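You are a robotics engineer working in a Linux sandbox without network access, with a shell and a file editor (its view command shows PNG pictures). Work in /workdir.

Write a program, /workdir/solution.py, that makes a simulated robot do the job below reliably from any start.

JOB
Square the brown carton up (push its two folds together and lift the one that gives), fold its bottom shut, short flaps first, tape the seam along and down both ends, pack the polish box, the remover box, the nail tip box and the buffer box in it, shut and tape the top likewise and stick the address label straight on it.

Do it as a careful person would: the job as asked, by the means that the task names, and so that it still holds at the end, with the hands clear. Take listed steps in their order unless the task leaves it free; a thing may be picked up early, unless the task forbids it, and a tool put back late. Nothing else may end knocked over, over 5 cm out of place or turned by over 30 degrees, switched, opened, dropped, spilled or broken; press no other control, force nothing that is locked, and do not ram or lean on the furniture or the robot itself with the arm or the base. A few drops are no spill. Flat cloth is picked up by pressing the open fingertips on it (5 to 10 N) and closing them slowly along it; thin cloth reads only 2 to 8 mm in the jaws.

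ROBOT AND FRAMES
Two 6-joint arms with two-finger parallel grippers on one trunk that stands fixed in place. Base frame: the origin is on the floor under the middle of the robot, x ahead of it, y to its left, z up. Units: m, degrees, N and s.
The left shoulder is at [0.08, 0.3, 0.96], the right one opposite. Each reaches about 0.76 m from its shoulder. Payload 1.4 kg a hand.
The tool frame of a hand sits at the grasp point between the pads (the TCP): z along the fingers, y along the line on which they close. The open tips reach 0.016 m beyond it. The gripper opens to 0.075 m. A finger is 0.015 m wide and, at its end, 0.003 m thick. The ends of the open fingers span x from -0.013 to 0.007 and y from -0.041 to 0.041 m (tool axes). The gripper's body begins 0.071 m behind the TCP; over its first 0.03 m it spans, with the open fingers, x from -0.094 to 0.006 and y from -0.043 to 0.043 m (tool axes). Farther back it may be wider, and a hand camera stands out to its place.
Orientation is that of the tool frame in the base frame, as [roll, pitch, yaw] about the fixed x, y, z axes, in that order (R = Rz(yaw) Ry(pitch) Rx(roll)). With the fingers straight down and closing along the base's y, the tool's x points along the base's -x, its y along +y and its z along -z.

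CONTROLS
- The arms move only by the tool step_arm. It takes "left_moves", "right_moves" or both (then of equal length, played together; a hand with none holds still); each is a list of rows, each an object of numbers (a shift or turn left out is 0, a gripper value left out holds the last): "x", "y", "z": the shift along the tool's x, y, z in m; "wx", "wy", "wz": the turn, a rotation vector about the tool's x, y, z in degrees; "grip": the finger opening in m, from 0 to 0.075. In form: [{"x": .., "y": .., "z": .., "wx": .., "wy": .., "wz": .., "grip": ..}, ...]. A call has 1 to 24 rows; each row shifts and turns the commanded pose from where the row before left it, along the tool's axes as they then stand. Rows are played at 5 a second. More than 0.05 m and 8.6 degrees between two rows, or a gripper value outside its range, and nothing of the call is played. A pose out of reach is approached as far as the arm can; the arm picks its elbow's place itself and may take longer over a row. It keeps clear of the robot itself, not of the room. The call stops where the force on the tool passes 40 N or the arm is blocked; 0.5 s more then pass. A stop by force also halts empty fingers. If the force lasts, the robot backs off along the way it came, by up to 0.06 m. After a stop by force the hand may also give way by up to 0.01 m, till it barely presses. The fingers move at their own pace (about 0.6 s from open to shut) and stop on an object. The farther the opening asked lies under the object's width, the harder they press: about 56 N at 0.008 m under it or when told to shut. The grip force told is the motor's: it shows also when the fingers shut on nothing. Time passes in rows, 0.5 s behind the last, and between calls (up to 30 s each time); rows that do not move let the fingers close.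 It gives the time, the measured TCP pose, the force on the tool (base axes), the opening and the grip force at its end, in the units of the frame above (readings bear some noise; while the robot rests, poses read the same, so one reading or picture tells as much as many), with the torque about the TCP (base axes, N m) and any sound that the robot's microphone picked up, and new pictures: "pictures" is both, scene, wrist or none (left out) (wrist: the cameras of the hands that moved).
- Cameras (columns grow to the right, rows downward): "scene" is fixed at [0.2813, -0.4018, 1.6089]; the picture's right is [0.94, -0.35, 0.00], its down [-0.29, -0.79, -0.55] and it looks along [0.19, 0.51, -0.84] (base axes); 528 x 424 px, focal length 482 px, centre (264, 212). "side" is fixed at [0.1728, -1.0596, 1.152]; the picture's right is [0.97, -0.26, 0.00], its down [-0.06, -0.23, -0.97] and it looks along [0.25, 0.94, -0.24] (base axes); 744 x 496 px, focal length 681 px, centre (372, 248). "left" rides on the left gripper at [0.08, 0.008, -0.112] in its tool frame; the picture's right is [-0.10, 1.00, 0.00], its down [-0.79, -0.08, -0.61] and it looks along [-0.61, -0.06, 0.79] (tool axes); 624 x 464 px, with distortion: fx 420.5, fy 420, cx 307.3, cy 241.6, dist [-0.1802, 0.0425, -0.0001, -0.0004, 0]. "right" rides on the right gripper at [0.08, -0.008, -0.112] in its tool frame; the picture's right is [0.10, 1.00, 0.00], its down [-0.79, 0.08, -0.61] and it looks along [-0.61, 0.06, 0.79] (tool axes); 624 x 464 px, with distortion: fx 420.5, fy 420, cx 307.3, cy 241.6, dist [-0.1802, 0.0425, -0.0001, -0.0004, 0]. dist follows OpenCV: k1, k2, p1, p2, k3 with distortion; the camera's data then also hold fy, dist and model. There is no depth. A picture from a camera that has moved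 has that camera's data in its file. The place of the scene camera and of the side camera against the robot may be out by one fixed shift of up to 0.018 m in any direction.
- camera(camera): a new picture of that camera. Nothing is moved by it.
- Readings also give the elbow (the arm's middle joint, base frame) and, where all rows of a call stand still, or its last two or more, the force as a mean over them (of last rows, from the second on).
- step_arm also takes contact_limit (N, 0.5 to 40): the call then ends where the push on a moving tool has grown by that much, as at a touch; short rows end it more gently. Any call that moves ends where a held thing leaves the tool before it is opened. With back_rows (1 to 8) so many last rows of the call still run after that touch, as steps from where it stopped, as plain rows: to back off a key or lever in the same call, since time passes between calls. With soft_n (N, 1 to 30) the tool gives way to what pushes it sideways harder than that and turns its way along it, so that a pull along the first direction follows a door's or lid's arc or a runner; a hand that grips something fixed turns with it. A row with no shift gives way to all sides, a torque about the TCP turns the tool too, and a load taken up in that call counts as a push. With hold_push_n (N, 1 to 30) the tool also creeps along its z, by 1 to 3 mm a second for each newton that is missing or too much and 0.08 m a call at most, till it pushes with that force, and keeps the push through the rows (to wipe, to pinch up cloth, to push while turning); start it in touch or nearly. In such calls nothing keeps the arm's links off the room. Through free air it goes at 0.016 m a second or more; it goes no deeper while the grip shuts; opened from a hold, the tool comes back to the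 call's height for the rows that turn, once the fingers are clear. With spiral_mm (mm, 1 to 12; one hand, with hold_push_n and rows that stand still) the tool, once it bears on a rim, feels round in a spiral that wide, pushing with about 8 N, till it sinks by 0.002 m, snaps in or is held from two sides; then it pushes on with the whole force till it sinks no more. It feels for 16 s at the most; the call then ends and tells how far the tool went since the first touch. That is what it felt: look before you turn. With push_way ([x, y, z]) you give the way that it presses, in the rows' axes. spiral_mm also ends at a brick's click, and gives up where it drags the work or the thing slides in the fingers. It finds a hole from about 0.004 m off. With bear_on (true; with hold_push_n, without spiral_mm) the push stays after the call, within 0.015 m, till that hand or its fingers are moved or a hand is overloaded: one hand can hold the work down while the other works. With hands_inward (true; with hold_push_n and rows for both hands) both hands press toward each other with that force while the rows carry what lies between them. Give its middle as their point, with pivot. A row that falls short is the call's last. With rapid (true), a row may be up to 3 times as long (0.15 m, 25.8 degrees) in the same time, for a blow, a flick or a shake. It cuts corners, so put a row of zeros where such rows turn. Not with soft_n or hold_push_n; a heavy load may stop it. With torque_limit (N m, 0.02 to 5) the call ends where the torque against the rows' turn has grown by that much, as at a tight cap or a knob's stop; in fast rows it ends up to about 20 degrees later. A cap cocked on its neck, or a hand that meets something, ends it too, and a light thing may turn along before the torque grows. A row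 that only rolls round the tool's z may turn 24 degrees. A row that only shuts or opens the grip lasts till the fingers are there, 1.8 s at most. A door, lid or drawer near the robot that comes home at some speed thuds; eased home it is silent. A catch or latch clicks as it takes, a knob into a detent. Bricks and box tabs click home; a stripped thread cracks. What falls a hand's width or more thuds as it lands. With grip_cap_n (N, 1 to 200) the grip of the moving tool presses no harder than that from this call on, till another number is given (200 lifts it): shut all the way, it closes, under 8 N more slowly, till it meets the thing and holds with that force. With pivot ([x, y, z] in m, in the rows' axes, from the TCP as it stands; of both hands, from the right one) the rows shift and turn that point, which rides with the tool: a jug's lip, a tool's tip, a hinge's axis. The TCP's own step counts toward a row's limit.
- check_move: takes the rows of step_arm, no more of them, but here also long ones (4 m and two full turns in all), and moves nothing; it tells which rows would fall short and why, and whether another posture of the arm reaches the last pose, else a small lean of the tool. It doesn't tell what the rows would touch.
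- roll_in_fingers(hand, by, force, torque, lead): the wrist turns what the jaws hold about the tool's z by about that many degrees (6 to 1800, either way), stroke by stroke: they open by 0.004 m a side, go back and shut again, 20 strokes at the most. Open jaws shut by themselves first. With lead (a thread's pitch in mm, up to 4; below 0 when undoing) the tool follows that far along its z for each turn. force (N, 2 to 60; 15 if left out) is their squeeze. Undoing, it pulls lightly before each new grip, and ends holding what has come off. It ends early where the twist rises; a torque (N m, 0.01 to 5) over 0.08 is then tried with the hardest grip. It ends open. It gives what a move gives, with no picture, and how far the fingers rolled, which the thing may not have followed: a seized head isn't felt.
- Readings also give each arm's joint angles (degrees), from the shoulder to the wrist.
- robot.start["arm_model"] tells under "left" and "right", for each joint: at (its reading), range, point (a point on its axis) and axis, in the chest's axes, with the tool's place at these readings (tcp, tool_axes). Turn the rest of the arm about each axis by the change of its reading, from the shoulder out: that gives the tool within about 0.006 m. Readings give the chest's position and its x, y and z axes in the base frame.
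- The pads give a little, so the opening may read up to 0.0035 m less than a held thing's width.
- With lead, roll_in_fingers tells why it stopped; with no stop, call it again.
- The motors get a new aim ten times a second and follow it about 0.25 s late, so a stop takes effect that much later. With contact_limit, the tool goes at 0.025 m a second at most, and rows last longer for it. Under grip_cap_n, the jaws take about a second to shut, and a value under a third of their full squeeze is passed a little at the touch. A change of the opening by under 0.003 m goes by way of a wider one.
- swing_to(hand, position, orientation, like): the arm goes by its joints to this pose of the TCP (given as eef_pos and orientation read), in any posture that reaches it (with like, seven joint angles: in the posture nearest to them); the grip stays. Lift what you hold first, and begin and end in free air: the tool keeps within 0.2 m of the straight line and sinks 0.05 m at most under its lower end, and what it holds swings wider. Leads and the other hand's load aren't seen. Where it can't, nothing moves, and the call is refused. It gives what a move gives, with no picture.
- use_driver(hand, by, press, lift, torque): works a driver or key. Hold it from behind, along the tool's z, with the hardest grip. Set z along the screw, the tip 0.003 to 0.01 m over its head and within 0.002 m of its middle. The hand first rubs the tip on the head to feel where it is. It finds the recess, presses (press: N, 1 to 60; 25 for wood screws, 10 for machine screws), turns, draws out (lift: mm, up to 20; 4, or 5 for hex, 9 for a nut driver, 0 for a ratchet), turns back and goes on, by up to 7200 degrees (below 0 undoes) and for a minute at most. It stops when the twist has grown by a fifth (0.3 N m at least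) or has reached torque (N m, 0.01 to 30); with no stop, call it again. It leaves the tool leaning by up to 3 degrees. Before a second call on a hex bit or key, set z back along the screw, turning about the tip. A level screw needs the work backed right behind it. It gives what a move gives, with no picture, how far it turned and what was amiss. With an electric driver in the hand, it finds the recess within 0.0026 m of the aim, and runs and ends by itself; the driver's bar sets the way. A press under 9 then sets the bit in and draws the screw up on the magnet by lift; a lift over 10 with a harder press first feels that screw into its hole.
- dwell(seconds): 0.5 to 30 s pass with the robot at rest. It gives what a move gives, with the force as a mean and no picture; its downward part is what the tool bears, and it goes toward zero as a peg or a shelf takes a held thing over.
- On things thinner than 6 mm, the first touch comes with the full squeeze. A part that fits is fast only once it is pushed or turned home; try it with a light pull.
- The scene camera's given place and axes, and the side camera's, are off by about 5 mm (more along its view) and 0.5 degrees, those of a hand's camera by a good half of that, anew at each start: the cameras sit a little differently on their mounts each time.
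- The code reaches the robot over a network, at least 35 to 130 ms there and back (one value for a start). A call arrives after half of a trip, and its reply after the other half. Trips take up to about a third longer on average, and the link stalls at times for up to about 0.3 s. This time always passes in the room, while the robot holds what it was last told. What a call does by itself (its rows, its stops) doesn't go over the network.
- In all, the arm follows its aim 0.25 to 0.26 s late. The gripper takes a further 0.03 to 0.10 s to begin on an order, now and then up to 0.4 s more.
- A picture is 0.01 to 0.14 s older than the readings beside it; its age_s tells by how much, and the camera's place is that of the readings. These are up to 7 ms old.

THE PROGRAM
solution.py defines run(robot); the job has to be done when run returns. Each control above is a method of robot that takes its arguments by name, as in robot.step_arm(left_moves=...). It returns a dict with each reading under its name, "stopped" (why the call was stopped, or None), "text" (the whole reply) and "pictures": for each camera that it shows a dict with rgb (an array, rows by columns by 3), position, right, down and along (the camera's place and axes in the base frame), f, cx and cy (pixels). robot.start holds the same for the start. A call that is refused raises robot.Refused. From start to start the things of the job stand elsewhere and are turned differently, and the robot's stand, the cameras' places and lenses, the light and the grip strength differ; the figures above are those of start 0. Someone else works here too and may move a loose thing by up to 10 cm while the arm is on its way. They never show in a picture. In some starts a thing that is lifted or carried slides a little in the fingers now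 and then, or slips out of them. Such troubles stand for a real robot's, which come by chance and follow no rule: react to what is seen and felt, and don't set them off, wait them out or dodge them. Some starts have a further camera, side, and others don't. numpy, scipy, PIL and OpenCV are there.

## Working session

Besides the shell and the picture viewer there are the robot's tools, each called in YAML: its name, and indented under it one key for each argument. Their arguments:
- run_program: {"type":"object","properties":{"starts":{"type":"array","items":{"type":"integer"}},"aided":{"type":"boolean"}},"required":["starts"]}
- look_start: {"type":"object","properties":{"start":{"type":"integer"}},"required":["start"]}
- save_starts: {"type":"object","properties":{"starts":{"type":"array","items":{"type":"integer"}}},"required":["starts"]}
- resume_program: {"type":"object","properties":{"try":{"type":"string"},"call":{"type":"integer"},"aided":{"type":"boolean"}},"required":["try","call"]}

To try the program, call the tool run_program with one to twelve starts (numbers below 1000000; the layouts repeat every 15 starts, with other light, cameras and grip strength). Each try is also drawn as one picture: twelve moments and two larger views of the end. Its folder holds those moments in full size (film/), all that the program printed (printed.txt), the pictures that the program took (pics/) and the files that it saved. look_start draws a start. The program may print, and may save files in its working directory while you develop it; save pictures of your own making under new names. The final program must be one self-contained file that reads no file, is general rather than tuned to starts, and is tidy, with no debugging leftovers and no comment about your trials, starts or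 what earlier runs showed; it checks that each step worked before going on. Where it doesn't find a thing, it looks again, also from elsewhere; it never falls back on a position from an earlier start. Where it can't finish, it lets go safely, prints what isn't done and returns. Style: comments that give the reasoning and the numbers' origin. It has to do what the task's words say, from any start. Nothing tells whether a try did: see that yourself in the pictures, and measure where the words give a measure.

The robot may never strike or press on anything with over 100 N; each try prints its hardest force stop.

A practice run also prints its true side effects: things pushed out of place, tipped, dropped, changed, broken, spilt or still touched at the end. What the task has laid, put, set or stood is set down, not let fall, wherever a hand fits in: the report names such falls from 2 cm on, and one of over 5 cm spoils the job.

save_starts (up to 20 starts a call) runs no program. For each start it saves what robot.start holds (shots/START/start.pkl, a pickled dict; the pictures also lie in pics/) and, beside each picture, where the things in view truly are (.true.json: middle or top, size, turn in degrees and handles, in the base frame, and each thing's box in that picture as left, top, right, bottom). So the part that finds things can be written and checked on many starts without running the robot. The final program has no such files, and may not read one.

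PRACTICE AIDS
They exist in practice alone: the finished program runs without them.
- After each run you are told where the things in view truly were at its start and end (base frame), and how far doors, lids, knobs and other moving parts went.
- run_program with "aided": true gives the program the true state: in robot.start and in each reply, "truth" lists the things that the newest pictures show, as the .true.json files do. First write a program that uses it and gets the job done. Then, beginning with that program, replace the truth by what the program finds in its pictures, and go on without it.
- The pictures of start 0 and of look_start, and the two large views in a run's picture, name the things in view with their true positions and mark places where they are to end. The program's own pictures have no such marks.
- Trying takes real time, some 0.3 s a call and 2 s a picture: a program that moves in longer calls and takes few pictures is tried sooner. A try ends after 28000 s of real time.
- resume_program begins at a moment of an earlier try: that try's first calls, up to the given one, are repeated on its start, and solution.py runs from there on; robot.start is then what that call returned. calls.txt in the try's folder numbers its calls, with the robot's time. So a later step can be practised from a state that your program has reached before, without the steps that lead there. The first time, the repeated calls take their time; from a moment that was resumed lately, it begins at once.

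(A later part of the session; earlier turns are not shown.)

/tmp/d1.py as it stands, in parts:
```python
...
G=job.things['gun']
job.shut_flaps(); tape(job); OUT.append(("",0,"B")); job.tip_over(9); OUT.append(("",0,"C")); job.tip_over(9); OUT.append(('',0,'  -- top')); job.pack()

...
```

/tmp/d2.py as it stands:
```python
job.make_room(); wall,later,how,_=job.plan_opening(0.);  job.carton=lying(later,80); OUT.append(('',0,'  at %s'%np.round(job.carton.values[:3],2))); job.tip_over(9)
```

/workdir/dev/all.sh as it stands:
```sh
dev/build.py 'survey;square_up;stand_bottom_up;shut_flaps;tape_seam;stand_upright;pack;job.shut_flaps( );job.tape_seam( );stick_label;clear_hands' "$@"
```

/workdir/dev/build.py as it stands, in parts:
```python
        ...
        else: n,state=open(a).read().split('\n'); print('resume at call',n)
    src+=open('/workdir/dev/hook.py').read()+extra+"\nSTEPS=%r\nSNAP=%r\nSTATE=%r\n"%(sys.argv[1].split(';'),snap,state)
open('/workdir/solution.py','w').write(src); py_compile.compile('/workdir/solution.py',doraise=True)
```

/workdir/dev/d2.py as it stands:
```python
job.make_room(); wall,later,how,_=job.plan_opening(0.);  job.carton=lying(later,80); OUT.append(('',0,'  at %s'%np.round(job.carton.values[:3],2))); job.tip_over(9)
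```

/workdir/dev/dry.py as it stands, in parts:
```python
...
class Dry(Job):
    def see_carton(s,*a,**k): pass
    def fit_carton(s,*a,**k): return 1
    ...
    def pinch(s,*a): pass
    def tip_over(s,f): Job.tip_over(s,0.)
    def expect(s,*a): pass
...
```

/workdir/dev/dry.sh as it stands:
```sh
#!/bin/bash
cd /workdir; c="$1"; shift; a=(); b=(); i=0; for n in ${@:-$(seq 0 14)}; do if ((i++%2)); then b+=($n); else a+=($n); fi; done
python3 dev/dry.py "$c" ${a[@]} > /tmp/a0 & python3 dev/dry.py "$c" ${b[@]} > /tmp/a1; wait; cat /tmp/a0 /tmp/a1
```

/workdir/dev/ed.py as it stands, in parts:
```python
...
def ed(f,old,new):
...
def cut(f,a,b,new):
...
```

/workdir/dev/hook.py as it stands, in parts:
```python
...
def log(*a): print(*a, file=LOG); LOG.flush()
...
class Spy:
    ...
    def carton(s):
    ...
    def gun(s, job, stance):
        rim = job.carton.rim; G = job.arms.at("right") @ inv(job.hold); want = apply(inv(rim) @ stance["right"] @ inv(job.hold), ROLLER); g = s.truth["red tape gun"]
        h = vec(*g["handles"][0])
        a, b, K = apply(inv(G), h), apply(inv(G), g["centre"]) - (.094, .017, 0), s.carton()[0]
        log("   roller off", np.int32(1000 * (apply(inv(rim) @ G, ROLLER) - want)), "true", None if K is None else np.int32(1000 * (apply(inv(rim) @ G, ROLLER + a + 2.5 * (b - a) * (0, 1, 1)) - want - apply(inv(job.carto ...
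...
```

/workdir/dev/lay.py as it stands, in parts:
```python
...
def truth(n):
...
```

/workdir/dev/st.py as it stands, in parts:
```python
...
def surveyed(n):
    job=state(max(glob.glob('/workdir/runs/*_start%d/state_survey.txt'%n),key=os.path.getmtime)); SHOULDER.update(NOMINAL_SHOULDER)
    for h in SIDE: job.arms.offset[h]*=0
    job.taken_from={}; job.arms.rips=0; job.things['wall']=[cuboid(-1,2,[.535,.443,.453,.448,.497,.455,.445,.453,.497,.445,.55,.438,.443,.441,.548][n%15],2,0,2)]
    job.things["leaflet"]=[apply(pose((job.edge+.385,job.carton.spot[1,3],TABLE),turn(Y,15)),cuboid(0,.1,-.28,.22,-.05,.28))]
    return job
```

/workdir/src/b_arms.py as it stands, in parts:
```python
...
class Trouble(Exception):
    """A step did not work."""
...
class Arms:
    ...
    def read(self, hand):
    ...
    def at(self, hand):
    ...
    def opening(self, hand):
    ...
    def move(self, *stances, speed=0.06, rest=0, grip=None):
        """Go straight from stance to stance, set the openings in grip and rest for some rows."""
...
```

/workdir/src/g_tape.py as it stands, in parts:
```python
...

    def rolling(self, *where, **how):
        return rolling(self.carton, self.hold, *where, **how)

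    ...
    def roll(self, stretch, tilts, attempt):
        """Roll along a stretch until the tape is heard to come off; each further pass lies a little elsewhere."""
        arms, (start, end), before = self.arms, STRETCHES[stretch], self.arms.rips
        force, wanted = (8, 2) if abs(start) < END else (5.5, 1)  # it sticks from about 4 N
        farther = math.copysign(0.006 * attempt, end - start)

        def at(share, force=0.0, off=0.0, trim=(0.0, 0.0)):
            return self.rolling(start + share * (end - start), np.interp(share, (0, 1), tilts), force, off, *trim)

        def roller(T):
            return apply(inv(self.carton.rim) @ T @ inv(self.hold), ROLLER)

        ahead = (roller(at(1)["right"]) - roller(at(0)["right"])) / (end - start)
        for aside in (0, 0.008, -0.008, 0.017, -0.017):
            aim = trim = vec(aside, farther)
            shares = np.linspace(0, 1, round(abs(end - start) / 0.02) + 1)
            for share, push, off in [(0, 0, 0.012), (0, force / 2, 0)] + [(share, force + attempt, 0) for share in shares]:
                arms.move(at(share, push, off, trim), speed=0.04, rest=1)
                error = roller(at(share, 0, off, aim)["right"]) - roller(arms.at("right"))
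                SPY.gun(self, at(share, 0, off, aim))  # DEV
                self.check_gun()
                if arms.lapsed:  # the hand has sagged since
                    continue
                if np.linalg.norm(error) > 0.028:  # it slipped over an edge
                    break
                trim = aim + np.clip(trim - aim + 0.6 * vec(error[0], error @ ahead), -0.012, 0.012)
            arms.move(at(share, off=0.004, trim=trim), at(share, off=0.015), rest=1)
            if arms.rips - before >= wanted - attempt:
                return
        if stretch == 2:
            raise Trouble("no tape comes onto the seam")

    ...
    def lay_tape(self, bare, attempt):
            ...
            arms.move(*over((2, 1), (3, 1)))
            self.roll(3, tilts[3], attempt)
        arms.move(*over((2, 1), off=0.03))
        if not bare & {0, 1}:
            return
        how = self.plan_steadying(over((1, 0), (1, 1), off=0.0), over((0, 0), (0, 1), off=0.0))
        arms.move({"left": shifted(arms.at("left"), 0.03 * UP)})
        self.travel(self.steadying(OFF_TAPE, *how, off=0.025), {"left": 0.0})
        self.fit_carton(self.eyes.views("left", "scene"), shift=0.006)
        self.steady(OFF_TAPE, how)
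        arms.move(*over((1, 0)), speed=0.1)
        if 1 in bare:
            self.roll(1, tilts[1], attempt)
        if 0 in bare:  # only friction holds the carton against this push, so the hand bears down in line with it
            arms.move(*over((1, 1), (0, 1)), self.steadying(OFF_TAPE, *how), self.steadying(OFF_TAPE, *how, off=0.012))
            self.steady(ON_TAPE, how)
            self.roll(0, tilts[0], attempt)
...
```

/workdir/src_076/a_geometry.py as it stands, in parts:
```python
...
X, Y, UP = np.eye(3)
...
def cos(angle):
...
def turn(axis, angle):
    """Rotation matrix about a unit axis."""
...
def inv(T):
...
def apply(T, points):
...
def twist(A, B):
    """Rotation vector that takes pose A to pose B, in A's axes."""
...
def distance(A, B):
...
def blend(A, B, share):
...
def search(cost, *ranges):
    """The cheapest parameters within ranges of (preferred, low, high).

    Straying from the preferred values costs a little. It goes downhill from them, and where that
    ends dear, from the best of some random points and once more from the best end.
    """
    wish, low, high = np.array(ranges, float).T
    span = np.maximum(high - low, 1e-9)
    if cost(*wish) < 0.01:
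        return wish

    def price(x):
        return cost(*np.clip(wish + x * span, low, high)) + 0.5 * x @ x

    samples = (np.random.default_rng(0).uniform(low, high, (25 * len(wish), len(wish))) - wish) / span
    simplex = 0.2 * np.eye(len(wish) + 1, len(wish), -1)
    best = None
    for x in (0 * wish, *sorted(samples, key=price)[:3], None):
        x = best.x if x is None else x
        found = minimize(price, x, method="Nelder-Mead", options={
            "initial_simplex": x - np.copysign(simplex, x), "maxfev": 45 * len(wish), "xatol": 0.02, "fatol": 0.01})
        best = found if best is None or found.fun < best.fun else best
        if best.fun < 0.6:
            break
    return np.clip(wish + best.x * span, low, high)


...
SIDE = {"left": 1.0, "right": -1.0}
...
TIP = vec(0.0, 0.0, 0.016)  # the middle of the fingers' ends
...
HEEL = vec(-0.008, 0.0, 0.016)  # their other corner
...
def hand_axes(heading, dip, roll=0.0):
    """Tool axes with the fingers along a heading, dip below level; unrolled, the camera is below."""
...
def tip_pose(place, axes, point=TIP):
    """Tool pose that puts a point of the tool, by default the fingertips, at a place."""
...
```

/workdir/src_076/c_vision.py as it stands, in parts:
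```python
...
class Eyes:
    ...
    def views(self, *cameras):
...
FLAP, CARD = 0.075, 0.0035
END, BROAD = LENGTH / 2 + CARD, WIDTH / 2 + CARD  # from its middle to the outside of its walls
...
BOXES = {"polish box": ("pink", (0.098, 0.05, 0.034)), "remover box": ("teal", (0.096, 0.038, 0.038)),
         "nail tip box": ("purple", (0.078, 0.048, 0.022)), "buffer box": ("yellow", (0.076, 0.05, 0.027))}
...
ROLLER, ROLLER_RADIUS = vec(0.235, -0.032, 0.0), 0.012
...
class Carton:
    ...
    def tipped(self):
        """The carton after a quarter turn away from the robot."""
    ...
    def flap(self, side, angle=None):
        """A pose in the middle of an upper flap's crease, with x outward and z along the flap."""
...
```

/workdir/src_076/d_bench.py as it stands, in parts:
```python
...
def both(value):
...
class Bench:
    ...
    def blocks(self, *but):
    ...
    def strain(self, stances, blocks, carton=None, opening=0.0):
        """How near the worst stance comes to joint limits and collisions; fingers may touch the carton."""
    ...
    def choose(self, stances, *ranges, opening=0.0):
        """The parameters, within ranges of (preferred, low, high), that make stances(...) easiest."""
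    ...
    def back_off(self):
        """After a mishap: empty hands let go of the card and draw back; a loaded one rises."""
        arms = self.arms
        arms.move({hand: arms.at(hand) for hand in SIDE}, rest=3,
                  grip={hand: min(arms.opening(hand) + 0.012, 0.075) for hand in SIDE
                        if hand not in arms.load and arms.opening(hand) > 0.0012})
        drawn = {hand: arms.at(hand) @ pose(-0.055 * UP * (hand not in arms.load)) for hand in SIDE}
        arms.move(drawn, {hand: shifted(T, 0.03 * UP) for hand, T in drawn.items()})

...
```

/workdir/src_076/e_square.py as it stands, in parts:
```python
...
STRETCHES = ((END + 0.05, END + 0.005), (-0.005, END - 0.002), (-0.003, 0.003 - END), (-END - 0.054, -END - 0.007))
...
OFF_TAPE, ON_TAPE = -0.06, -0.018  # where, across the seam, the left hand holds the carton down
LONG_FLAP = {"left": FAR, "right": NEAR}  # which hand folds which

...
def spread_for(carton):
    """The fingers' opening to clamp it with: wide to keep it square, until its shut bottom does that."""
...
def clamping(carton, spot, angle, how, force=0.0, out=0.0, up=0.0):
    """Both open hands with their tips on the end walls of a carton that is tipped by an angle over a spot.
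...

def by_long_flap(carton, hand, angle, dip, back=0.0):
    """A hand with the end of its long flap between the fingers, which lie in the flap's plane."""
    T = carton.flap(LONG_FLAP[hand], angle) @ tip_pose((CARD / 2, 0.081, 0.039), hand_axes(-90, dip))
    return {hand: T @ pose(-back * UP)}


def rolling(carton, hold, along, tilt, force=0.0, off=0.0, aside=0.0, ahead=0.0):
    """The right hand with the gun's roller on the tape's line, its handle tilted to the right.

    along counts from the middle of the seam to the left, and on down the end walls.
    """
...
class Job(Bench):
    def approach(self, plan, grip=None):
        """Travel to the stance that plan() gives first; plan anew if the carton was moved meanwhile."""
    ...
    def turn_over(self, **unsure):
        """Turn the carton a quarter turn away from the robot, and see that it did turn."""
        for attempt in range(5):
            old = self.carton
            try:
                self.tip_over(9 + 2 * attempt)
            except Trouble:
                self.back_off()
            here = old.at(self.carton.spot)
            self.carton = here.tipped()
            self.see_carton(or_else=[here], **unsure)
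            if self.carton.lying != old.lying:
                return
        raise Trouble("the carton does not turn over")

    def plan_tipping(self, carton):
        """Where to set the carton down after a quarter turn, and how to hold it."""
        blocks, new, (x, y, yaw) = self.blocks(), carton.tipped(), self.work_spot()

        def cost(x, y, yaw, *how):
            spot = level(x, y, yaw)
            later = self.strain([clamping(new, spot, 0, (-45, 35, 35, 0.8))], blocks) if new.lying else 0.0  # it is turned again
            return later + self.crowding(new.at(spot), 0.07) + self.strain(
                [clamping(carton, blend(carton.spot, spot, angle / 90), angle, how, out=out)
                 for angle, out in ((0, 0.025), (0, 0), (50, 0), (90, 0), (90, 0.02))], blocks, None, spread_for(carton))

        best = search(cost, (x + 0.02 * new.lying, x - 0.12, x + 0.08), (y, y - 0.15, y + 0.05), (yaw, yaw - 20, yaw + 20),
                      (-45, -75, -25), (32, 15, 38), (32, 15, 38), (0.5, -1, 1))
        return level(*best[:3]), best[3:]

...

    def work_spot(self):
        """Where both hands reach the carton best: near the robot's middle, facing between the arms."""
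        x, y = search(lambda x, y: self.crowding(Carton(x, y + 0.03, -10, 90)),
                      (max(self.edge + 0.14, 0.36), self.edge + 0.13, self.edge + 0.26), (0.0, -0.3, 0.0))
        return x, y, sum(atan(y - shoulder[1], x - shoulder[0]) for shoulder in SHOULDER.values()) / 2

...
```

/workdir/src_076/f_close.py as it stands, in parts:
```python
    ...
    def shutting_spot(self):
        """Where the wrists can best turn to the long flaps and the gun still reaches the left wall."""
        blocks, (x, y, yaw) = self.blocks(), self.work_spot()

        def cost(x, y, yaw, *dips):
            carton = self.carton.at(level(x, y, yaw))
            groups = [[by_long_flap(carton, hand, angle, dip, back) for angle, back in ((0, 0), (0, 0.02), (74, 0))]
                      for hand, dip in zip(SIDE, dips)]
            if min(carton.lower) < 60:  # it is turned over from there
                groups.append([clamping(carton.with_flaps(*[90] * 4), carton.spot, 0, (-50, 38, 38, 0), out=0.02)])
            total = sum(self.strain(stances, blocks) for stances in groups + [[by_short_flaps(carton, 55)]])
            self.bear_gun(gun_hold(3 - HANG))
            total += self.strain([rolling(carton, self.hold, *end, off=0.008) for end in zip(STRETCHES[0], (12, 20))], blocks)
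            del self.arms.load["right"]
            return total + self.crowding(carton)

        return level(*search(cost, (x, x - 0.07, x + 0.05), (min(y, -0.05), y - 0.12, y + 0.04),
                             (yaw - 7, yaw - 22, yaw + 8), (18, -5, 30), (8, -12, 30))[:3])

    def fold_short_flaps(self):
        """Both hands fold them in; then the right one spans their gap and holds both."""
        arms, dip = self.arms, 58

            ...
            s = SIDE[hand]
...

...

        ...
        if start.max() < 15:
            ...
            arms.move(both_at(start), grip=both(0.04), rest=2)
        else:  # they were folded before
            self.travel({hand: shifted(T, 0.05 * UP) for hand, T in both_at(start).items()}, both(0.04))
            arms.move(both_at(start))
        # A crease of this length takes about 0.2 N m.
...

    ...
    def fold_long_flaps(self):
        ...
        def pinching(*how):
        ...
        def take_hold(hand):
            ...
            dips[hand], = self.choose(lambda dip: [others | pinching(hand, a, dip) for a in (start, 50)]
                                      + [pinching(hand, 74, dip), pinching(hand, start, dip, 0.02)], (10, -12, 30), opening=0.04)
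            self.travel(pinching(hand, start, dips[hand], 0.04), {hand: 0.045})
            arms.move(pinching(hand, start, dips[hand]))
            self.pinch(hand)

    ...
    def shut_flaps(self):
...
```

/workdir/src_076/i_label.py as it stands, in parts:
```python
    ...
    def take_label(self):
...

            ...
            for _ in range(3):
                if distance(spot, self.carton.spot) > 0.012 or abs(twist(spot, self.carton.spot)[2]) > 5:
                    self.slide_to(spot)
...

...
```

```bash
cd /workdir && cat dev/ed.py && cat > /tmp/e.py <<'E'
exec(open('/workdir/dev/ed.py').read())
ed('g_','self.fit_carton(self.eyes.views("left", "scene"), shift=0.006)','self.fit_carton(self.eyes.views("scene"), shift=0.006)  # the push on its wall may have shifted it')
ed('g_','''        """Roll along a stretch until the tape is heard to come off; each further pass lies a little elsewhere."""''',
'''        """Roll along a stretch until the tape is heard to come off.

        Each further pass lies a little elsewhere; where gaps were seen, there are several in any case.
        """''')
ed('g_','for aside in (0, 0.008, -0.008, 0.017, -0.017):','for done, aside in enumerate((0, -0.008, 0.008, -0.017, 0.017)):')
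ed('g_','if arms.rips - before >= wanted - attempt:','if arms.rips - before >= wanted - attempt and done >= 2 * attempt:')
cut('e_','def by_long_flap','def rolling','''def by_long_flap(carton, hand, angle, dip, back=0.0):
    """A hand with the end of its long flap between the fingers, which lie in the flap's plane.

    The wrist is then bent about as far as it goes, so a hand that draws back turns with its arm.
    """
    T = carton.flap(LONG_FLAP[hand], angle) @ tip_pose((CARD / 2, 0.081, 0.039), hand_axes(-90, dip))
    return {hand: tip_pose(apply(T, TIP - back * UP), turn(UP, 160 * back * SIDE[hand]) @ T[:3, :3])}


''')
ed('f_','for angle, back in ((0, 0), (0, 0.02), (74, 0))]','for angle, back in ((0, 0), (0, 0.04), (74, 0))]')
ed('f_','''pinching(hand, start, dip, 0.02)], (10, -12, 30), opening=0.04)''','''pinching(hand, start, dip, 0.04)], (10, -12, 30), opening=0.04)''')
ed('f_','''            arms.move(pinching(hand, start, dips[hand]))
''','''            arms.move(*[pinching(hand, start, dips[hand], back) for back in (0.03, 0.02, 0.01, 0)])
''')
ed('f_','''        else:  # they were folded before
''','''        else:  # they were folded before
            self.lift_to(self.shutting_spot())
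''')
ed('e_','self.tip_over(9 + 2 * attempt)','self.carry(self.plan_tipping, 90, 9 + 2 * attempt)')
ed('e_','''    def plan_tipping(self, carton):
        """Where to set the carton down after a quarter turn, and how to hold it."""
        blocks, new, (x, y, yaw) = self.blocks(), carton.tipped(), self.work_spot()
''','''    def plan_tipping(self):
        """Where to set the carton down after a quarter turn, and how to hold it."""
        blocks, carton, new, (x, y, yaw) = self.blocks(), self.carton, self.carton.tipped(), self.work_spot()
''')
ed('e_''','''(yaw, yaw - 20, yaw + 20),
                      (-45, -75, -25), (32, 15, 38), (32, 15, 38), (0.5, -1, 1))''','''(yaw, yaw - 20, yaw + 20), *CLAMPS)''')
cut('e_','    def tip_over','    def work_spot','''    def carry(self, plan_way, angle, squeeze):
        """Lift the carton between all four fingertips, which keeps it square, roll it by an angle and set it down.

        plan_way() gives the spot for that and how to hold it.
        """
        def plan():
            spot, how = plan_way()
            wide = 0.012 + 0.07 * abs(cos(self.carton.corner))
            return clamping(self.carton, self.carton.spot, 0, how, out=wide + 0.015, up=0.02), spot, how, wide

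        spot, how, wide = self.approach(plan, both(spread_for(self.carton)))
        arms, old = self.arms, self.carton
        arms.move(*[clamping(old, old.spot, 0, how, *each) for each in ((0, wide), (0, 0), (squeeze, 0))], speed=0.04, rest=3)
        if abs(np.linalg.norm(apply(arms.at("left"), HEEL) - apply(arms.at("right"), HEEL)) - 2 * END + 0.005) > 0.013:
            raise Trouble("the carton is not between the fingers")
        self.carton = (old.tipped() if angle else old).at(spot)
        arms.move(*[clamping(old, blend(old.spot, spot, share), share * angle, how, squeeze, up=0.015)
                    for share in np.linspace(0, 1, 19)], speed=0.1)
        arms.move(clamping(old, spot, angle, how, squeeze), speed=0.03, rest=2)
        arms.move(*[clamping(old, spot, angle, how, out=out) for out in (0, 0.02)], speed=0.04)

    def lift_to(self, spot):
        """Set the standing carton at a spot, unless it is there."""
        def plan():
            return spot, self.choose(lambda *how: [clamping(self.carton, each, 0, how, out=0.025) for each in (self.carton.spot, spot)],
                                     *CLAMPS, opening=spread_for(self.carton))

        if not self.stands_at(spot):
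            self.carry(plan, 0, 9)
            self.see_carton(flaps=10)

    def stands_at(self, spot):
        return distance(spot, self.carton.spot) < 0.012 and abs(twist(spot, self.carton.spot)[2]) < 5

''')
ed('i_','if distance(spot, self.carton.spot) > 0.012 or abs(twist(spot, self.carton.spot)[2]) > 5:','if not self.stands_at(spot):')
ed('e_','''LONG_FLAP = {''','''CLAMPS = (-45, -75, -25), (32, 15, 38), (32, 15, 38), (0.5, -1, 1)  # the ranges of how in clamping
LONG_FLAP = {''')
E
python3 /tmp/e.py; sed -i 's/job.tip_over(9)/job.carry(job.plan_tipping,90,9)/g' dev/d1.py dev/d2.py dev/d3.py; cat dev/dry.py; sed -i 's/job.taken_from={}; job.arms.rips=0;/job.taken_from={}; job.arms.rips=0; job.arms.lapsed={};/' dev/st.py; dev/all.sh; dev/lg.sh 076_start27 "== shut_flaps" 50 170 14 | dev/f.sh 150 | tail -24
```

```text
"""ed(file, old, new): exact single replacement; cut(file, a, b, new): replace from a up to (not including) b"""
def ed(f,old,new):
    p='/workdir/src/'+f if '/' not in f else f
    import glob; p=glob.glob(p+'*')[0]; s=open(p).read(); assert s.count(old)==1,(f,old[:60],s.count(old)); open(p,'w').write(s.replace(old,new))
def cut(f,a,b,new):
    p='/workdir/src/'+f if '/' not in f else f
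    import glob; p=glob.glob(p+'*')[0]; s=open(p).read(); assert s.count(a)==1,(f,a[:60],s.count(a)); i=s.index(a); j=s.index(b,i+1) if b else len(s); open(p,'w').write(s[:i]+new+s[j:])
"""dry.py 'steps' layouts... : planning costs with an ideal robot and no vision"""
exec(open('/workdir/dev/st.py').read())
import sys
def where():
    f=sys._getframe(2); out=[]
    while f:
        if isinstance(f.f_locals.get("self"),Bench) and f.f_code.co_name not in("<lambda>","<genexpr>","plan","approach","close_in","choose"): out.append(f.f_code.co_name+(':'+f.f_locals['hand'][0] if 'hand' in f.f_locals else '')+(':'+f.f_locals['name'][:3] if 'name' in f.f_locals else ''))
        f=f.f_back
    return out[0] if out else ''
_search=search; OUT=[]; LAST=[]
_strain=Bench.strain
def strain(s,stances,blocks,carton=None,opening=0.0):
    LAST.append((stances,opening,carton)); del LAST[:-6]; return _strain(s,stances,blocks,carton,opening)
Bench.strain=strain
def search(cost,*r):
    p=_search(cost,*r); LAST.clear(); c=cost(*p)
    if c>LIM or where().split(':')[0] in SHOW:
        why='; '.join(sorted({e for st,o,k in LAST for x in st for e in explain(JOB,x,o,JOB.carton if k or 'pick' in where() or 'hand_over' in where() else None).split('; ') if e})) if c>LIM else ''
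        OUT.append((where(),c,'  %s [%s] %.1f %s'%(where(),' '.join('%.3g'%round(v,3) for v in p),c,why[:150])))
    else: OUT.append((where(),c,None))
    return p
LIM=float(os.environ.get('LIM',1)); SHOW=os.environ.get('SHOW','').split(',')
class Dry(Job):
    def see_carton(s,*a,**k): pass
    def fit_carton(s,*a,**k): return 1
    def find_box(s,*a,**k): pass
    def find_gun(s,*a,**k): pass
    def is_inside(s,*a): return True
    def pinch(s,*a): pass
    def tip_over(s,f): Job.tip_over(s,0.)
    def expect(s,*a): pass
    def travel(s,goal,grip=None):
        for h,T in goal.items(): s.arms.aim[h]=s.arms.order(h,T)
        s.arms.move(goal,grip=grip)
def dry(n):
    global JOB
    job=JOB=surveyed(n); job.__class__=Dry; job.eyes.views=lambda *a:[]
    job.arms.shut=lambda *h,**k: (job.arms.reply.update({h[0]+'_gripper_width':.044}),.044)[1]
    return job
def report(n,job):
    print('layout',n,'edge %.2f'%job.edge); i=0
    while i<len(OUT):
        pair=OUT[i][0].startswith(('pick',)); o=min(OUT[i:i+1+pair],key=lambda o:o[1]); i+=1+pair
        if o[2]: print(o[2])
    OUT.clear()
if __name__=='__main__':
  for n in map(int,sys.argv[2:]):
    job=dry(n)
    try: exec(sys.argv[1])
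    except Trouble as t: OUT.append(('',9,'  TROUBLE %s'%t))
    report(n,job)
#99 follow:841 L[.5 .046 .954] w45 
#100 take_hold:1600 L[.502 .006 .948] F[4 1 0] w45 
#101 pinch:1498 L[.504 .007 .947] w3 
#102 bend:1592 L[.473 .014 .934] w3 
 search choose:813 2.12 cost .52
#103 follow:840 R[.344 -.297 1.062] w74 
#104 follow:841 R[.313 -.163 .952] w44 
#105 take_hold:1600 R[.315 -.16 .951] e[-5 -37 5] w44 right hand out of reach, approached as far as the arm can: row 1 (row 1: joint 5 at its end (1 i
#106 pinch:1498 R[.314 -.16 .952] 
TROUBLE pinch:1500 a flap is not between the fingers
#107 back_off:880 L[.471 .013 .937] w15 R[.314 -.159 .952] 
#108 back_off:884 L[.474 .068 .969] e[0 0 -4] w15 R[.306 -.211 .985] 
#109 follow:840 L[.443 .058 1. ] w15 R[.27 -.2 1.011] 
#110 follow:841 L[.335 .13 1.027] w75 R[.282 -.202 1.032] w75 
 fit45 fit_carton:938 card m0.95 .426 -.021 4.7 -1.8 56.3 17.3 59.3 9.1 -1.8 true C[ .429 -.024 .867] y4 p88 r1 w88 bB21 lB76 rB88
#114 follow:840 L[.368 .097 1.052] w75 R[.345 -.151 1.058] w75 
#115 follow:841 L[.421 .036 1.005] w40 R[.429 -.072 1.005] w40 
#116 fold_short_flaps:1557 L[.419 .035 .957] w40 R[.429 -.073 .956] w40 
#117 fold_short_flaps:1559 L[.419 .019 .914] e[6 -6 6] w40 R[.423 -.062 .913] e[3 4 5] w40 
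#118 fold_short_flaps:1562 L[.419 .049 .91 ] e[7 -9 10] F[0 -1 4] 
#119 fold_short_flaps:1563 R[.425 -.025 .921] w75 
#120 fold_short_flaps:1564 R[.425 -.021 .908] w75 
#121 follow:840 L[.483 .085 1.119] 
#122 follow:841 L[.48 .104 .953] w45 
```

```bash
cd /workdir && cat > /tmp/e.py <<'E'
exec(open('/workdir/dev/ed.py').read())
ed('d_','min(arms.opening(hand) + 0.012, 0.075)','min(arms.opening(hand) + 0.022, 0.075)')
E
python3 /tmp/e.py; sed -i 's/    def tip_over(s,f): Job.tip_over(s,0.)/    def carry(s,p,a,f): Job.carry(s,p,a,0.)/' dev/dry.py; dev/all.sh; cat > dev/d4.py <<'E'
job.shut_flaps(); OUT.append(("",0,"B")); job.carry(job.plan_tipping,90,9); job.carry(job.plan_tipping,90,9); OUT.append(('',0,'  -- top')); [job.things.pop(n) for n in BOXES]; job.shut_flaps()
E
time SHOW=shutting_spot LIM=1.2 dev/dry.sh "$(cat dev/d2.py dev/d4.py)" | grep -v "plan_opening\|opened_spot\|make_room\|plan_tipping\|^B$\|  at "
```

```text
layout 0 edge 0.29
  shutting_spot [0.417 -0.042 -10.1 17.4 2.72] 0.2 
  -- top
  shutting_spot [0.419 0.012 -8.4 17.8 8.09] 0.0 
layout 2 edge 0.35
  shutting_spot [0.468 -0.062 -7.98 8.17 -0.001] 0.7 
  -- top
  shutting_spot [0.441 -0.026 -8.82 30 17] 1.1 
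layout 4 edge 0.30
  shutting_spot [0.428 -0.043 -8.81 20.6 1.88] 0.3 
  -- top
  shutting_spot [0.406 -0.03 -12.3 16.7 24.2] 0.0 
layout 6 edge 0.25
  shutting_spot [0.415 -0.084 -13.9 10 10.3] 0.9 
  -- top
  shutting_spot [0.391 -0.087 -17.9 16.9 20.3] 0.0 
layout 8 edge 0.18
  shutting_spot [0.397 -0.02 -6.64 16.4 2.95] 0.2 
  -- top
  shutting_spot [0.377 -0.039 -12.4 10.8 24.5] 0.0 
layout 10 edge 0.29
  shutting_spot [0.422 -0.046 -10.5 17.8 2.61] 0.2 
  -- top
  shutting_spot [0.411 -0.026 -12.2 11.3 24.3] 0.0 
layout 12 edge 0.23
  shutting_spot [0.418 -0.06 -12.6 9.87 2.91] 0.3 
  -- top
  shutting_spot [0.386 -0.078 -17 30 21.9] 0.7 
layout 14 edge 0.30
  shutting_spot [0.429 -0.038 -7.73 19.8 1.61] 0.3 
  -- top
  shutting_spot [0.424 0.005 -10.6 24.6 9.88] 0.0 
layout 1 edge 0.35
  shutting_spot [0.486 -0.104 -11.7 0.574 0.637] 1.7 l q2=53; l q4=5; l q4=6; l q4=7; r q4=2; r q4=3
  take_hold:r [-0.041] 1.3 l q4=6; r q3=-77; r q4=1; r q4=2; r q4=3
  -- top
  shutting_spot [0.462 -0.12 -17.1 0.851 8.51] 2.6 l arm16-feeder 9; l q2=45; l q4=2; l q4=3; l q4=5; r q3=77; r q4=10; r q4=12; r q4=3
  take_hold:l [0.878] 2.6 l arm5-feeder 9; l fing-feeder 5; l q2=45; l q4=2; l q4=3; l q4=5; r arm4-carton 12
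  take_hold:r [10.6] 2.2 l arm5-feeder 7; l q4=4; r q3=87; r q4=12; r q4=5; r q4=7
  lay_flat:r [90 45] 2.3 l arm5-feeder 5; l q4=4
layout 3 edge 0.13
  shutting_spot [0.397 -0.022 -6.74 13.5 15] 0.5 
  -- top
  shutting_spot [0.369 -0.027 -12.3 11.2 27.1] 0.0 
layout 5 edge 0.28
  shutting_spot [0.43 -0.061 -10.9 13.3 1.81] 0.4 
  -- top
  shutting_spot [0.392 -0.074 -15.9 30 20.7] 0.0 
layout 7 edge 0.33
  shutting_spot [0.459 -0.07 -9.63 7.36 0.484] 0.7 
  -- top
  shutting_spot [0.432 -0.071 -12.3 17.3 13] 0.5 
layout 9 edge 0.30
  shutting_spot [0.445 -0.087 -12.2 6.78 0.969] 0.9 
  -- top
  shutting_spot [0.409 -0.087 -15.4 18.6 14.9] 0.3 
layout 11 edge 0.24
  shutting_spot [0.391 -0.015 -5.61 18.1 15] 0.5 
  -- top
  shutting_spot [0.427 -0.023 -11.4 15 7.36] 0.1 
layout 13 edge 0.25
  shutting_spot [0.426 -0.086 -13 9.77 1.61] 0.7 
  -- top
  shutting_spot [0.366 -0.095 -15.3 30 14] 0.7 
real	3m15.959s
user	5m41.926s
sys	0m0.160s
```

```bash
cd /workdir && cat > /tmp/e.py <<'E'
exec(open('/workdir/dev/ed.py').read())
ed('f_','''total += self.strain([rolling(carton, self.hold, *end, off=0.008) for end in zip(STRETCHES[0], (12, 20))], blocks)''',
'''total += self.strain([rolling(carton, self.hold, *end, off=0.008, aside=stray)
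                                  for end in zip(STRETCHES[0], (12, 20)) for stray in (-0.01, 0.01)], blocks)''')
E
python3 /tmp/e.py; dev/all.sh; time SHOW=shutting_spot LIM=.9 dev/dry.sh "$(cat dev/d2.py dev/d4.py)" 1 2 7 12 9 13| grep -v "plan_opening\|opened_spot\|make_room\|plan_tipping\|^B$\|  at "
```

```text
layout 1 edge 0.35
  shutting_spot [0.486 -0.103 -11.8 0.068 0.567] 1.7 l q4=4; l q4=5; l q4=7; r q2=51; r q4=2; r q4=3
  take_hold:r [-0.041] 1.2 l q4=6; r q3=-77; r q4=2; r q4=3
  -- top
  shutting_spot [0.452 -0.12 -14 11 2.21] 6.7 l arm4-feeder -6; l q2=33; l q4=13; r q3=77; r q4=1; r q4=2; r q4=3; r q5=-111
  take_hold:l [-0.899] 9.6 l arm4-feeder 7; l arm5-feeder -1; l fing-feeder -4; l q4=5; l q4=7; r arm4-carton 12
  take_hold:r [3.37] 3.5 l arm4-feeder 5; l fing-feeder 6; l q4=5; r q3=89; r q4=2; r q4=3; r q4=4
  lay_flat:r [90 45] 2.5 l arm4-feeder 3; l q4=5
layout 7 edge 0.33
  shutting_spot [0.459 -0.07 -9.43 7.97 0.535] 0.7 
  -- top
  shutting_spot [0.432 -0.071 -12.3 17.3 13] 0.5 
layout 9 edge 0.30
  shutting_spot [0.445 -0.087 -12.2 6.78 0.969] 0.9 
  -- top
  shutting_spot [0.409 -0.087 -15.4 18.6 14.9] 0.3 
layout 2 edge 0.35
  shutting_spot [0.466 -0.065 -7.78 9.38 0.15] 1.0 l q2=51; l q4=11; l q4=12; r q2=48; r q3=-77; r q4=3; r q4=4; r q4=5
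  -- top
  shutting_spot [0.443 -0.047 -10.1 30 4.2] 1.2 l arm14-feeder 10; l q2=44; r q3=-77; r q4=12; r q4=13; r q4=5
layout 12 edge 0.23
  shutting_spot [0.418 -0.06 -12.6 10.1 3.11] 0.3 
  -- top
  shutting_spot [0.386 -0.078 -17 30 21.9] 0.7 
layout 13 edge 0.25
  shutting_spot [0.426 -0.086 -13 9.77 1.61] 0.7 
  -- top
  shutting_spot [0.366 -0.095 -15.3 30 14] 0.7 
real	1m45.476s
user	3m12.922s
sys	0m0.136s
```

```bash
cd /workdir && cat > /tmp/e.py <<'E'
exec(open('/workdir/dev/ed.py').read())
ed('f_','(min(y, -0.05), y - 0.12, y + 0.04)','(min(y, -0.05), min(y, -0.05) - 0.12, y + 0.04)')
ed('a_','[:3], None):','[:3], None, None, None):')
ed('a_','from the best of some random points and once more from the best end.','from the best of some random points and again and again from the best end.')
E
python3 /tmp/e.py; dev/all.sh; time SHOW=shutting_spot LIM=.9 dev/dry.sh "$(cat dev/d2.py dev/d1.py)" 1 2 | grep -v "^B$\|  at "
```

```text
layout 1 edge 0.35
  opened_spot [0.497 -0.179 -9.38] 1.0 l arm14-feeder 9; l q2=43
  opened_spot [0.497 -0.179 -9.38] 1.0 l arm14-feeder 9; l q2=43
  plan_opening [0 0 0 -0.03 11 14 58 74.1] 13.4 l arm7-feeder -0; l fing-feeder -9
  opened_spot [0.497 -0.179 -9.38] 1.0 l arm14-feeder 9; l q2=43
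  plan_tipping [0.452 -0.092 -1.7 -66.5 38 37.8 1] 10.4 l arm14-feeder 3; l arm4-feeder 3; l fing-feeder -6; l q2=42; l q2=44; l q3=79; r q2=48; r q2=51; r q3=100; r q3=96; r q5=-107
  shutting_spot [0.487 -0.106 -12.6 -0.472 0.515] 1.7 l q2=50; l q4=4; l q4=6; r q2=50; r q4=2; r q4=3; r q4=4
  take_hold:r [-0.068] 1.4 l q4=4; r q3=-78; r q4=2; r q4=3; r q4=4
C
  plan_tipping [0.414 -0.109 -8.16 -68.7 38 22.1 0.602] 3.8 l arm14-feeder -1; l fing-feeder 2; l fing-feeder 6; l q2=52; l q3=-86; l q3=-87; r q2=162; r q2=164; r q3=-88; r q4=13; r q5=-108
  -- top
  shutting_spot [0.451 -0.12 -14.1 11 2.22] 6.7 l arm4-feeder -6; l q2=33; l q4=13; r q3=77; r q4=1; r q4=2; r q4=3; r q5=-111
  take_hold:l [-0.882] 9.7 l arm16-feeder -1; l arm4-feeder 7; l fing-feeder -4; l q4=5; l q4=7; r arm4-carton 12
  take_hold:r [3.39] 3.5 l arm4-feeder 5; l fing-feeder 6; l q4=5; r q3=89; r q4=2; r q4=3; r q4=4
  lay_flat:r [90 45] 2.5 l arm4-feeder 3; l q4=5
  roll 00 3.1 r q2=52; r fing-feeder -0
layout 2 edge 0.35
  shutting_spot [0.467 -0.066 -8 8.96 0.118] 1.0 l q2=50; l q4=11; l q4=12; r q2=48; r q3=-77; r q4=4; r q4=5
C
  -- top
  shutting_spot [0.443 -0.047 -10.1 30 4.2] 1.2 l arm14-feeder 10; l q2=44; r q3=-77; r q4=12; r q4=13; r q4=5
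  roll 00 1.2 r q2=51; r fing-feeder 4
real	1m7.560s
user	1m51.026s
sys	0m0.139s
```

```bash
cd /workdir && sed -i 's/for stray in (-0.01, 0.01)\]/for stray in (-0.005, 0.005)]/' src/f_close.py; dev/all.sh; time SHOW=shutting_spot LIM=.9 dev/dry.sh "$(cat dev/d2.py dev/d1.py)" 1 2 | grep -v "^B$\|  at " | grep -A7 -e "-- top"
```

```text
  -- top
  shutting_spot [0.462 -0.13 -15.9 2.04 3.45] 2.3 l arm10-feeder 10; l q2=46; l q4=5; l q4=7; r q3=77; r q4=1; r q4=3; r q4=5
  take_hold:l [2.16] 1.6 l arm4-feeder 10; l arm4-feeder 11; l fing-feeder 5; l q2=45; l q4=5; l q4=6; l q4=7; r arm6-carton 12
  take_hold:r [4.09] 2.0 l arm4-feeder 9; l q4=7; r q3=84; r q4=2; r q4=3; r q4=4; r q4=5
  lay_flat:r [90 45] 1.4 l arm4-feeder 8; l q4=7
layout 2 edge 0.35
  shutting_spot [0.467 -0.063 -7.89 8.64 0.188] 0.8 
C
  -- top
  shutting_spot [0.441 -0.047 -9.58 30 13.7] 1.2 l arm14-feeder 10; l q2=48; r q3=77; r q4=5
real	0m59.028s
user	1m33.582s
sys	0m0.062s
```

```bash
cd /workdir && python3 dev/build.py "job.arms.reply.update(SPY.start);job.arms.aim.update({h:job.arms.read(h) for h in SIDE});setattr(job,'carton',job.carton.at(level(.412,-.058,-11)).with_flaps(0,95,52,95));see_flaps;shut_flaps;tape_seam" runs/076_start27/state_stand_bottom_up.txt
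```

```text
resume at call 84
```

resume_program:
  try: "076_start27"
  call: 110
  aided: true

```text
start 27: the program ran to its end; ended at 516 s after 132 calls; force stops 0; side effects: none; picture: runs/079_start27/film.png
truly, at the start (base frame, m): polish box middle [0.333, 0.25, 0.763], turned -94.0 degrees; brown carton inside top [0.432, -0.087, 0.818], turned -112.0 degrees; remover box middle [0.416, 0.244, 0.765], turned -94.0 degrees; nail tip box middle [0.324, 0.128, 0.757], turned -94.0 degrees; buffer box middle [0.407, 0.122, 0.759], turned -94.0 degrees; address label middle [0.52, 0.162, 0.821], turned -94.0 degrees; brown carton front bottom flap middle [0.391, -0.07, 0.742], turned to 0.0 degrees (shut 90.0, open 0.0); brown carton back bottom flap middle [0.335, -0.21, 0.751], turned to 0.0 degrees (shut 90.0, open 0.0); brown carton left bottom flap middle [0.405, -0.044, 0.748], turned to 0.0 degrees (shut 90.0, open 0.0); brown carton right bottom flap middle [0.328, -0.239, 0.744], turned to -0.0 degrees (shut 90.0, open 0.0); green work board middle [0.454, 0.187, 0.743], turned -94.0 degrees; brown carton back wall middle [0.416, -0.241, 0.751], turned to 178.0 degrees (shut 90.0, open 0.0); brown carton left wall middle [0.482, -0.074, 0.748], turned to 2.0 degrees (shut 90.0, open 0.0); brown carton right wall middle [0.405, -0.27, 0.744], turned to 2.0 degrees (shut 90.0, open 0.0); label feeder middle [0.558, 0.159, 0.783], turned -94.0 degrees; brown carton left top flap middle [0.559, -0.104, 0.748], turned to 0.0 degrees (shut 90.0, open 0.0)
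truly, at the end (base frame, m): brown carton middle [0.318, -0.05, 0.864], turned -103.0 degrees; polish box middle [0.333, 0.25, 0.763], turned -94.0 degrees; brown carton inside top [0.393, -0.067, 0.906], turned -103.0 degrees; remover box middle [0.416, 0.244, 0.765], turned -94.0 degrees; nail tip box middle [0.324, 0.128, 0.757], turned -94.0 degrees; address label middle [0.52, 0.162, 0.821], turned -94.0 degrees; brown carton right bottom flap middle [0.378, -0.135, 0.908], turned to 90.0 degrees (shut 90.0, open 0.0); brown carton right wall middle [0.369, -0.173, 0.864], turned to 89.0 degrees (shut 90.0, open 0.0); brown carton left bottom flap middle [0.407, -0.001, 0.908], turned to 90.0 degrees (shut 90.0, open 0.0); brown carton left wall middle [0.416, 0.036, 0.864], turned to 89.0 degrees (shut 90.0, open 0.0); brown carton front bottom flap middle [0.355, -0.059, 0.912], turned to 90.3 degrees (shut 90.0, open 0.0); brown carton back bottom flap middle [0.43, -0.078, 0.912], turned to 90.1 degrees (shut 90.0, open 0.0); brown carton right top flap middle [0.369, -0.173, 0.782], turned to 0.0 degrees (shut 90.0, open 0.0); brown carton back wall middle [0.467, -0.086, 0.864], turned to 91.0 degrees (shut 90.0, open 0.0); brown carton left top flap middle [0.416, 0.036, 0.782], turned to -0.6 degrees (shut 90.0, open 0.0); green work board middle [0.454, 0.187, 0.743], turned -94.0 degrees
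truly, parts that move: brown carton front bottom flap turns from 90 (shut) to 0 (open) degrees: 0 at the start, -2 to 90.3 on the way, 90.3 at the end; brown carton back bottom flap turns from 90 (shut) to 0 (open) degrees: 0 at the start, -1.2 to 90.3 on the way, 90.1 at the end; brown carton left bottom flap turns from 90 (shut) to 0 (open) degrees: 0 at the start, -4.6 to 100.3 on the way, 90 at the end; brown carton right bottom flap turns from 90 (shut) to 0 (open) degrees: -0 at the start, -7.6 to 101.9 on the way, 90 at the end; brown carton back wall turns from 90 (shut) to 0 (open) degrees: 178 at the start, 45 to 178 on the way, 91 at the end; brown carton left wall turns from 90 (shut) to 0 (open) degrees: 2 at the start, 2 to 135 on the way, 89 at the end; brown carton right wall turns from 90 (shut) to 0 (open) degrees: 2 at the start, 2 to 135 on the way, 89 at the end; brown carton left top flap turns from 90 (shut) to 0 (open) degrees: 0 at the start, -0.7 to 1.4 on the way, -0.6 at the end
C[ 0.393 -0.068  0.864] y-13 p90 r-0 w89 bB90 fB90 lB90 rB90 fT1 lT-1 rT0
```

```bash
cd /workdir && python3 - <<'E'
s=open('dev/hook.py').read()
s=s.replace('''ROLLER); g = s.truth["red tape gun"]
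''','''ROLLER); g = s.truth.get("red tape gun")
        if not g: return log("   roller off", np.int32(1000 * (apply(inv(rim) @ G, ROLLER) - want)))
''')
open('dev/hook.py','w').write(s)
E
dev/all.sh; cp -r src src_080
```

```text
(no output)
```

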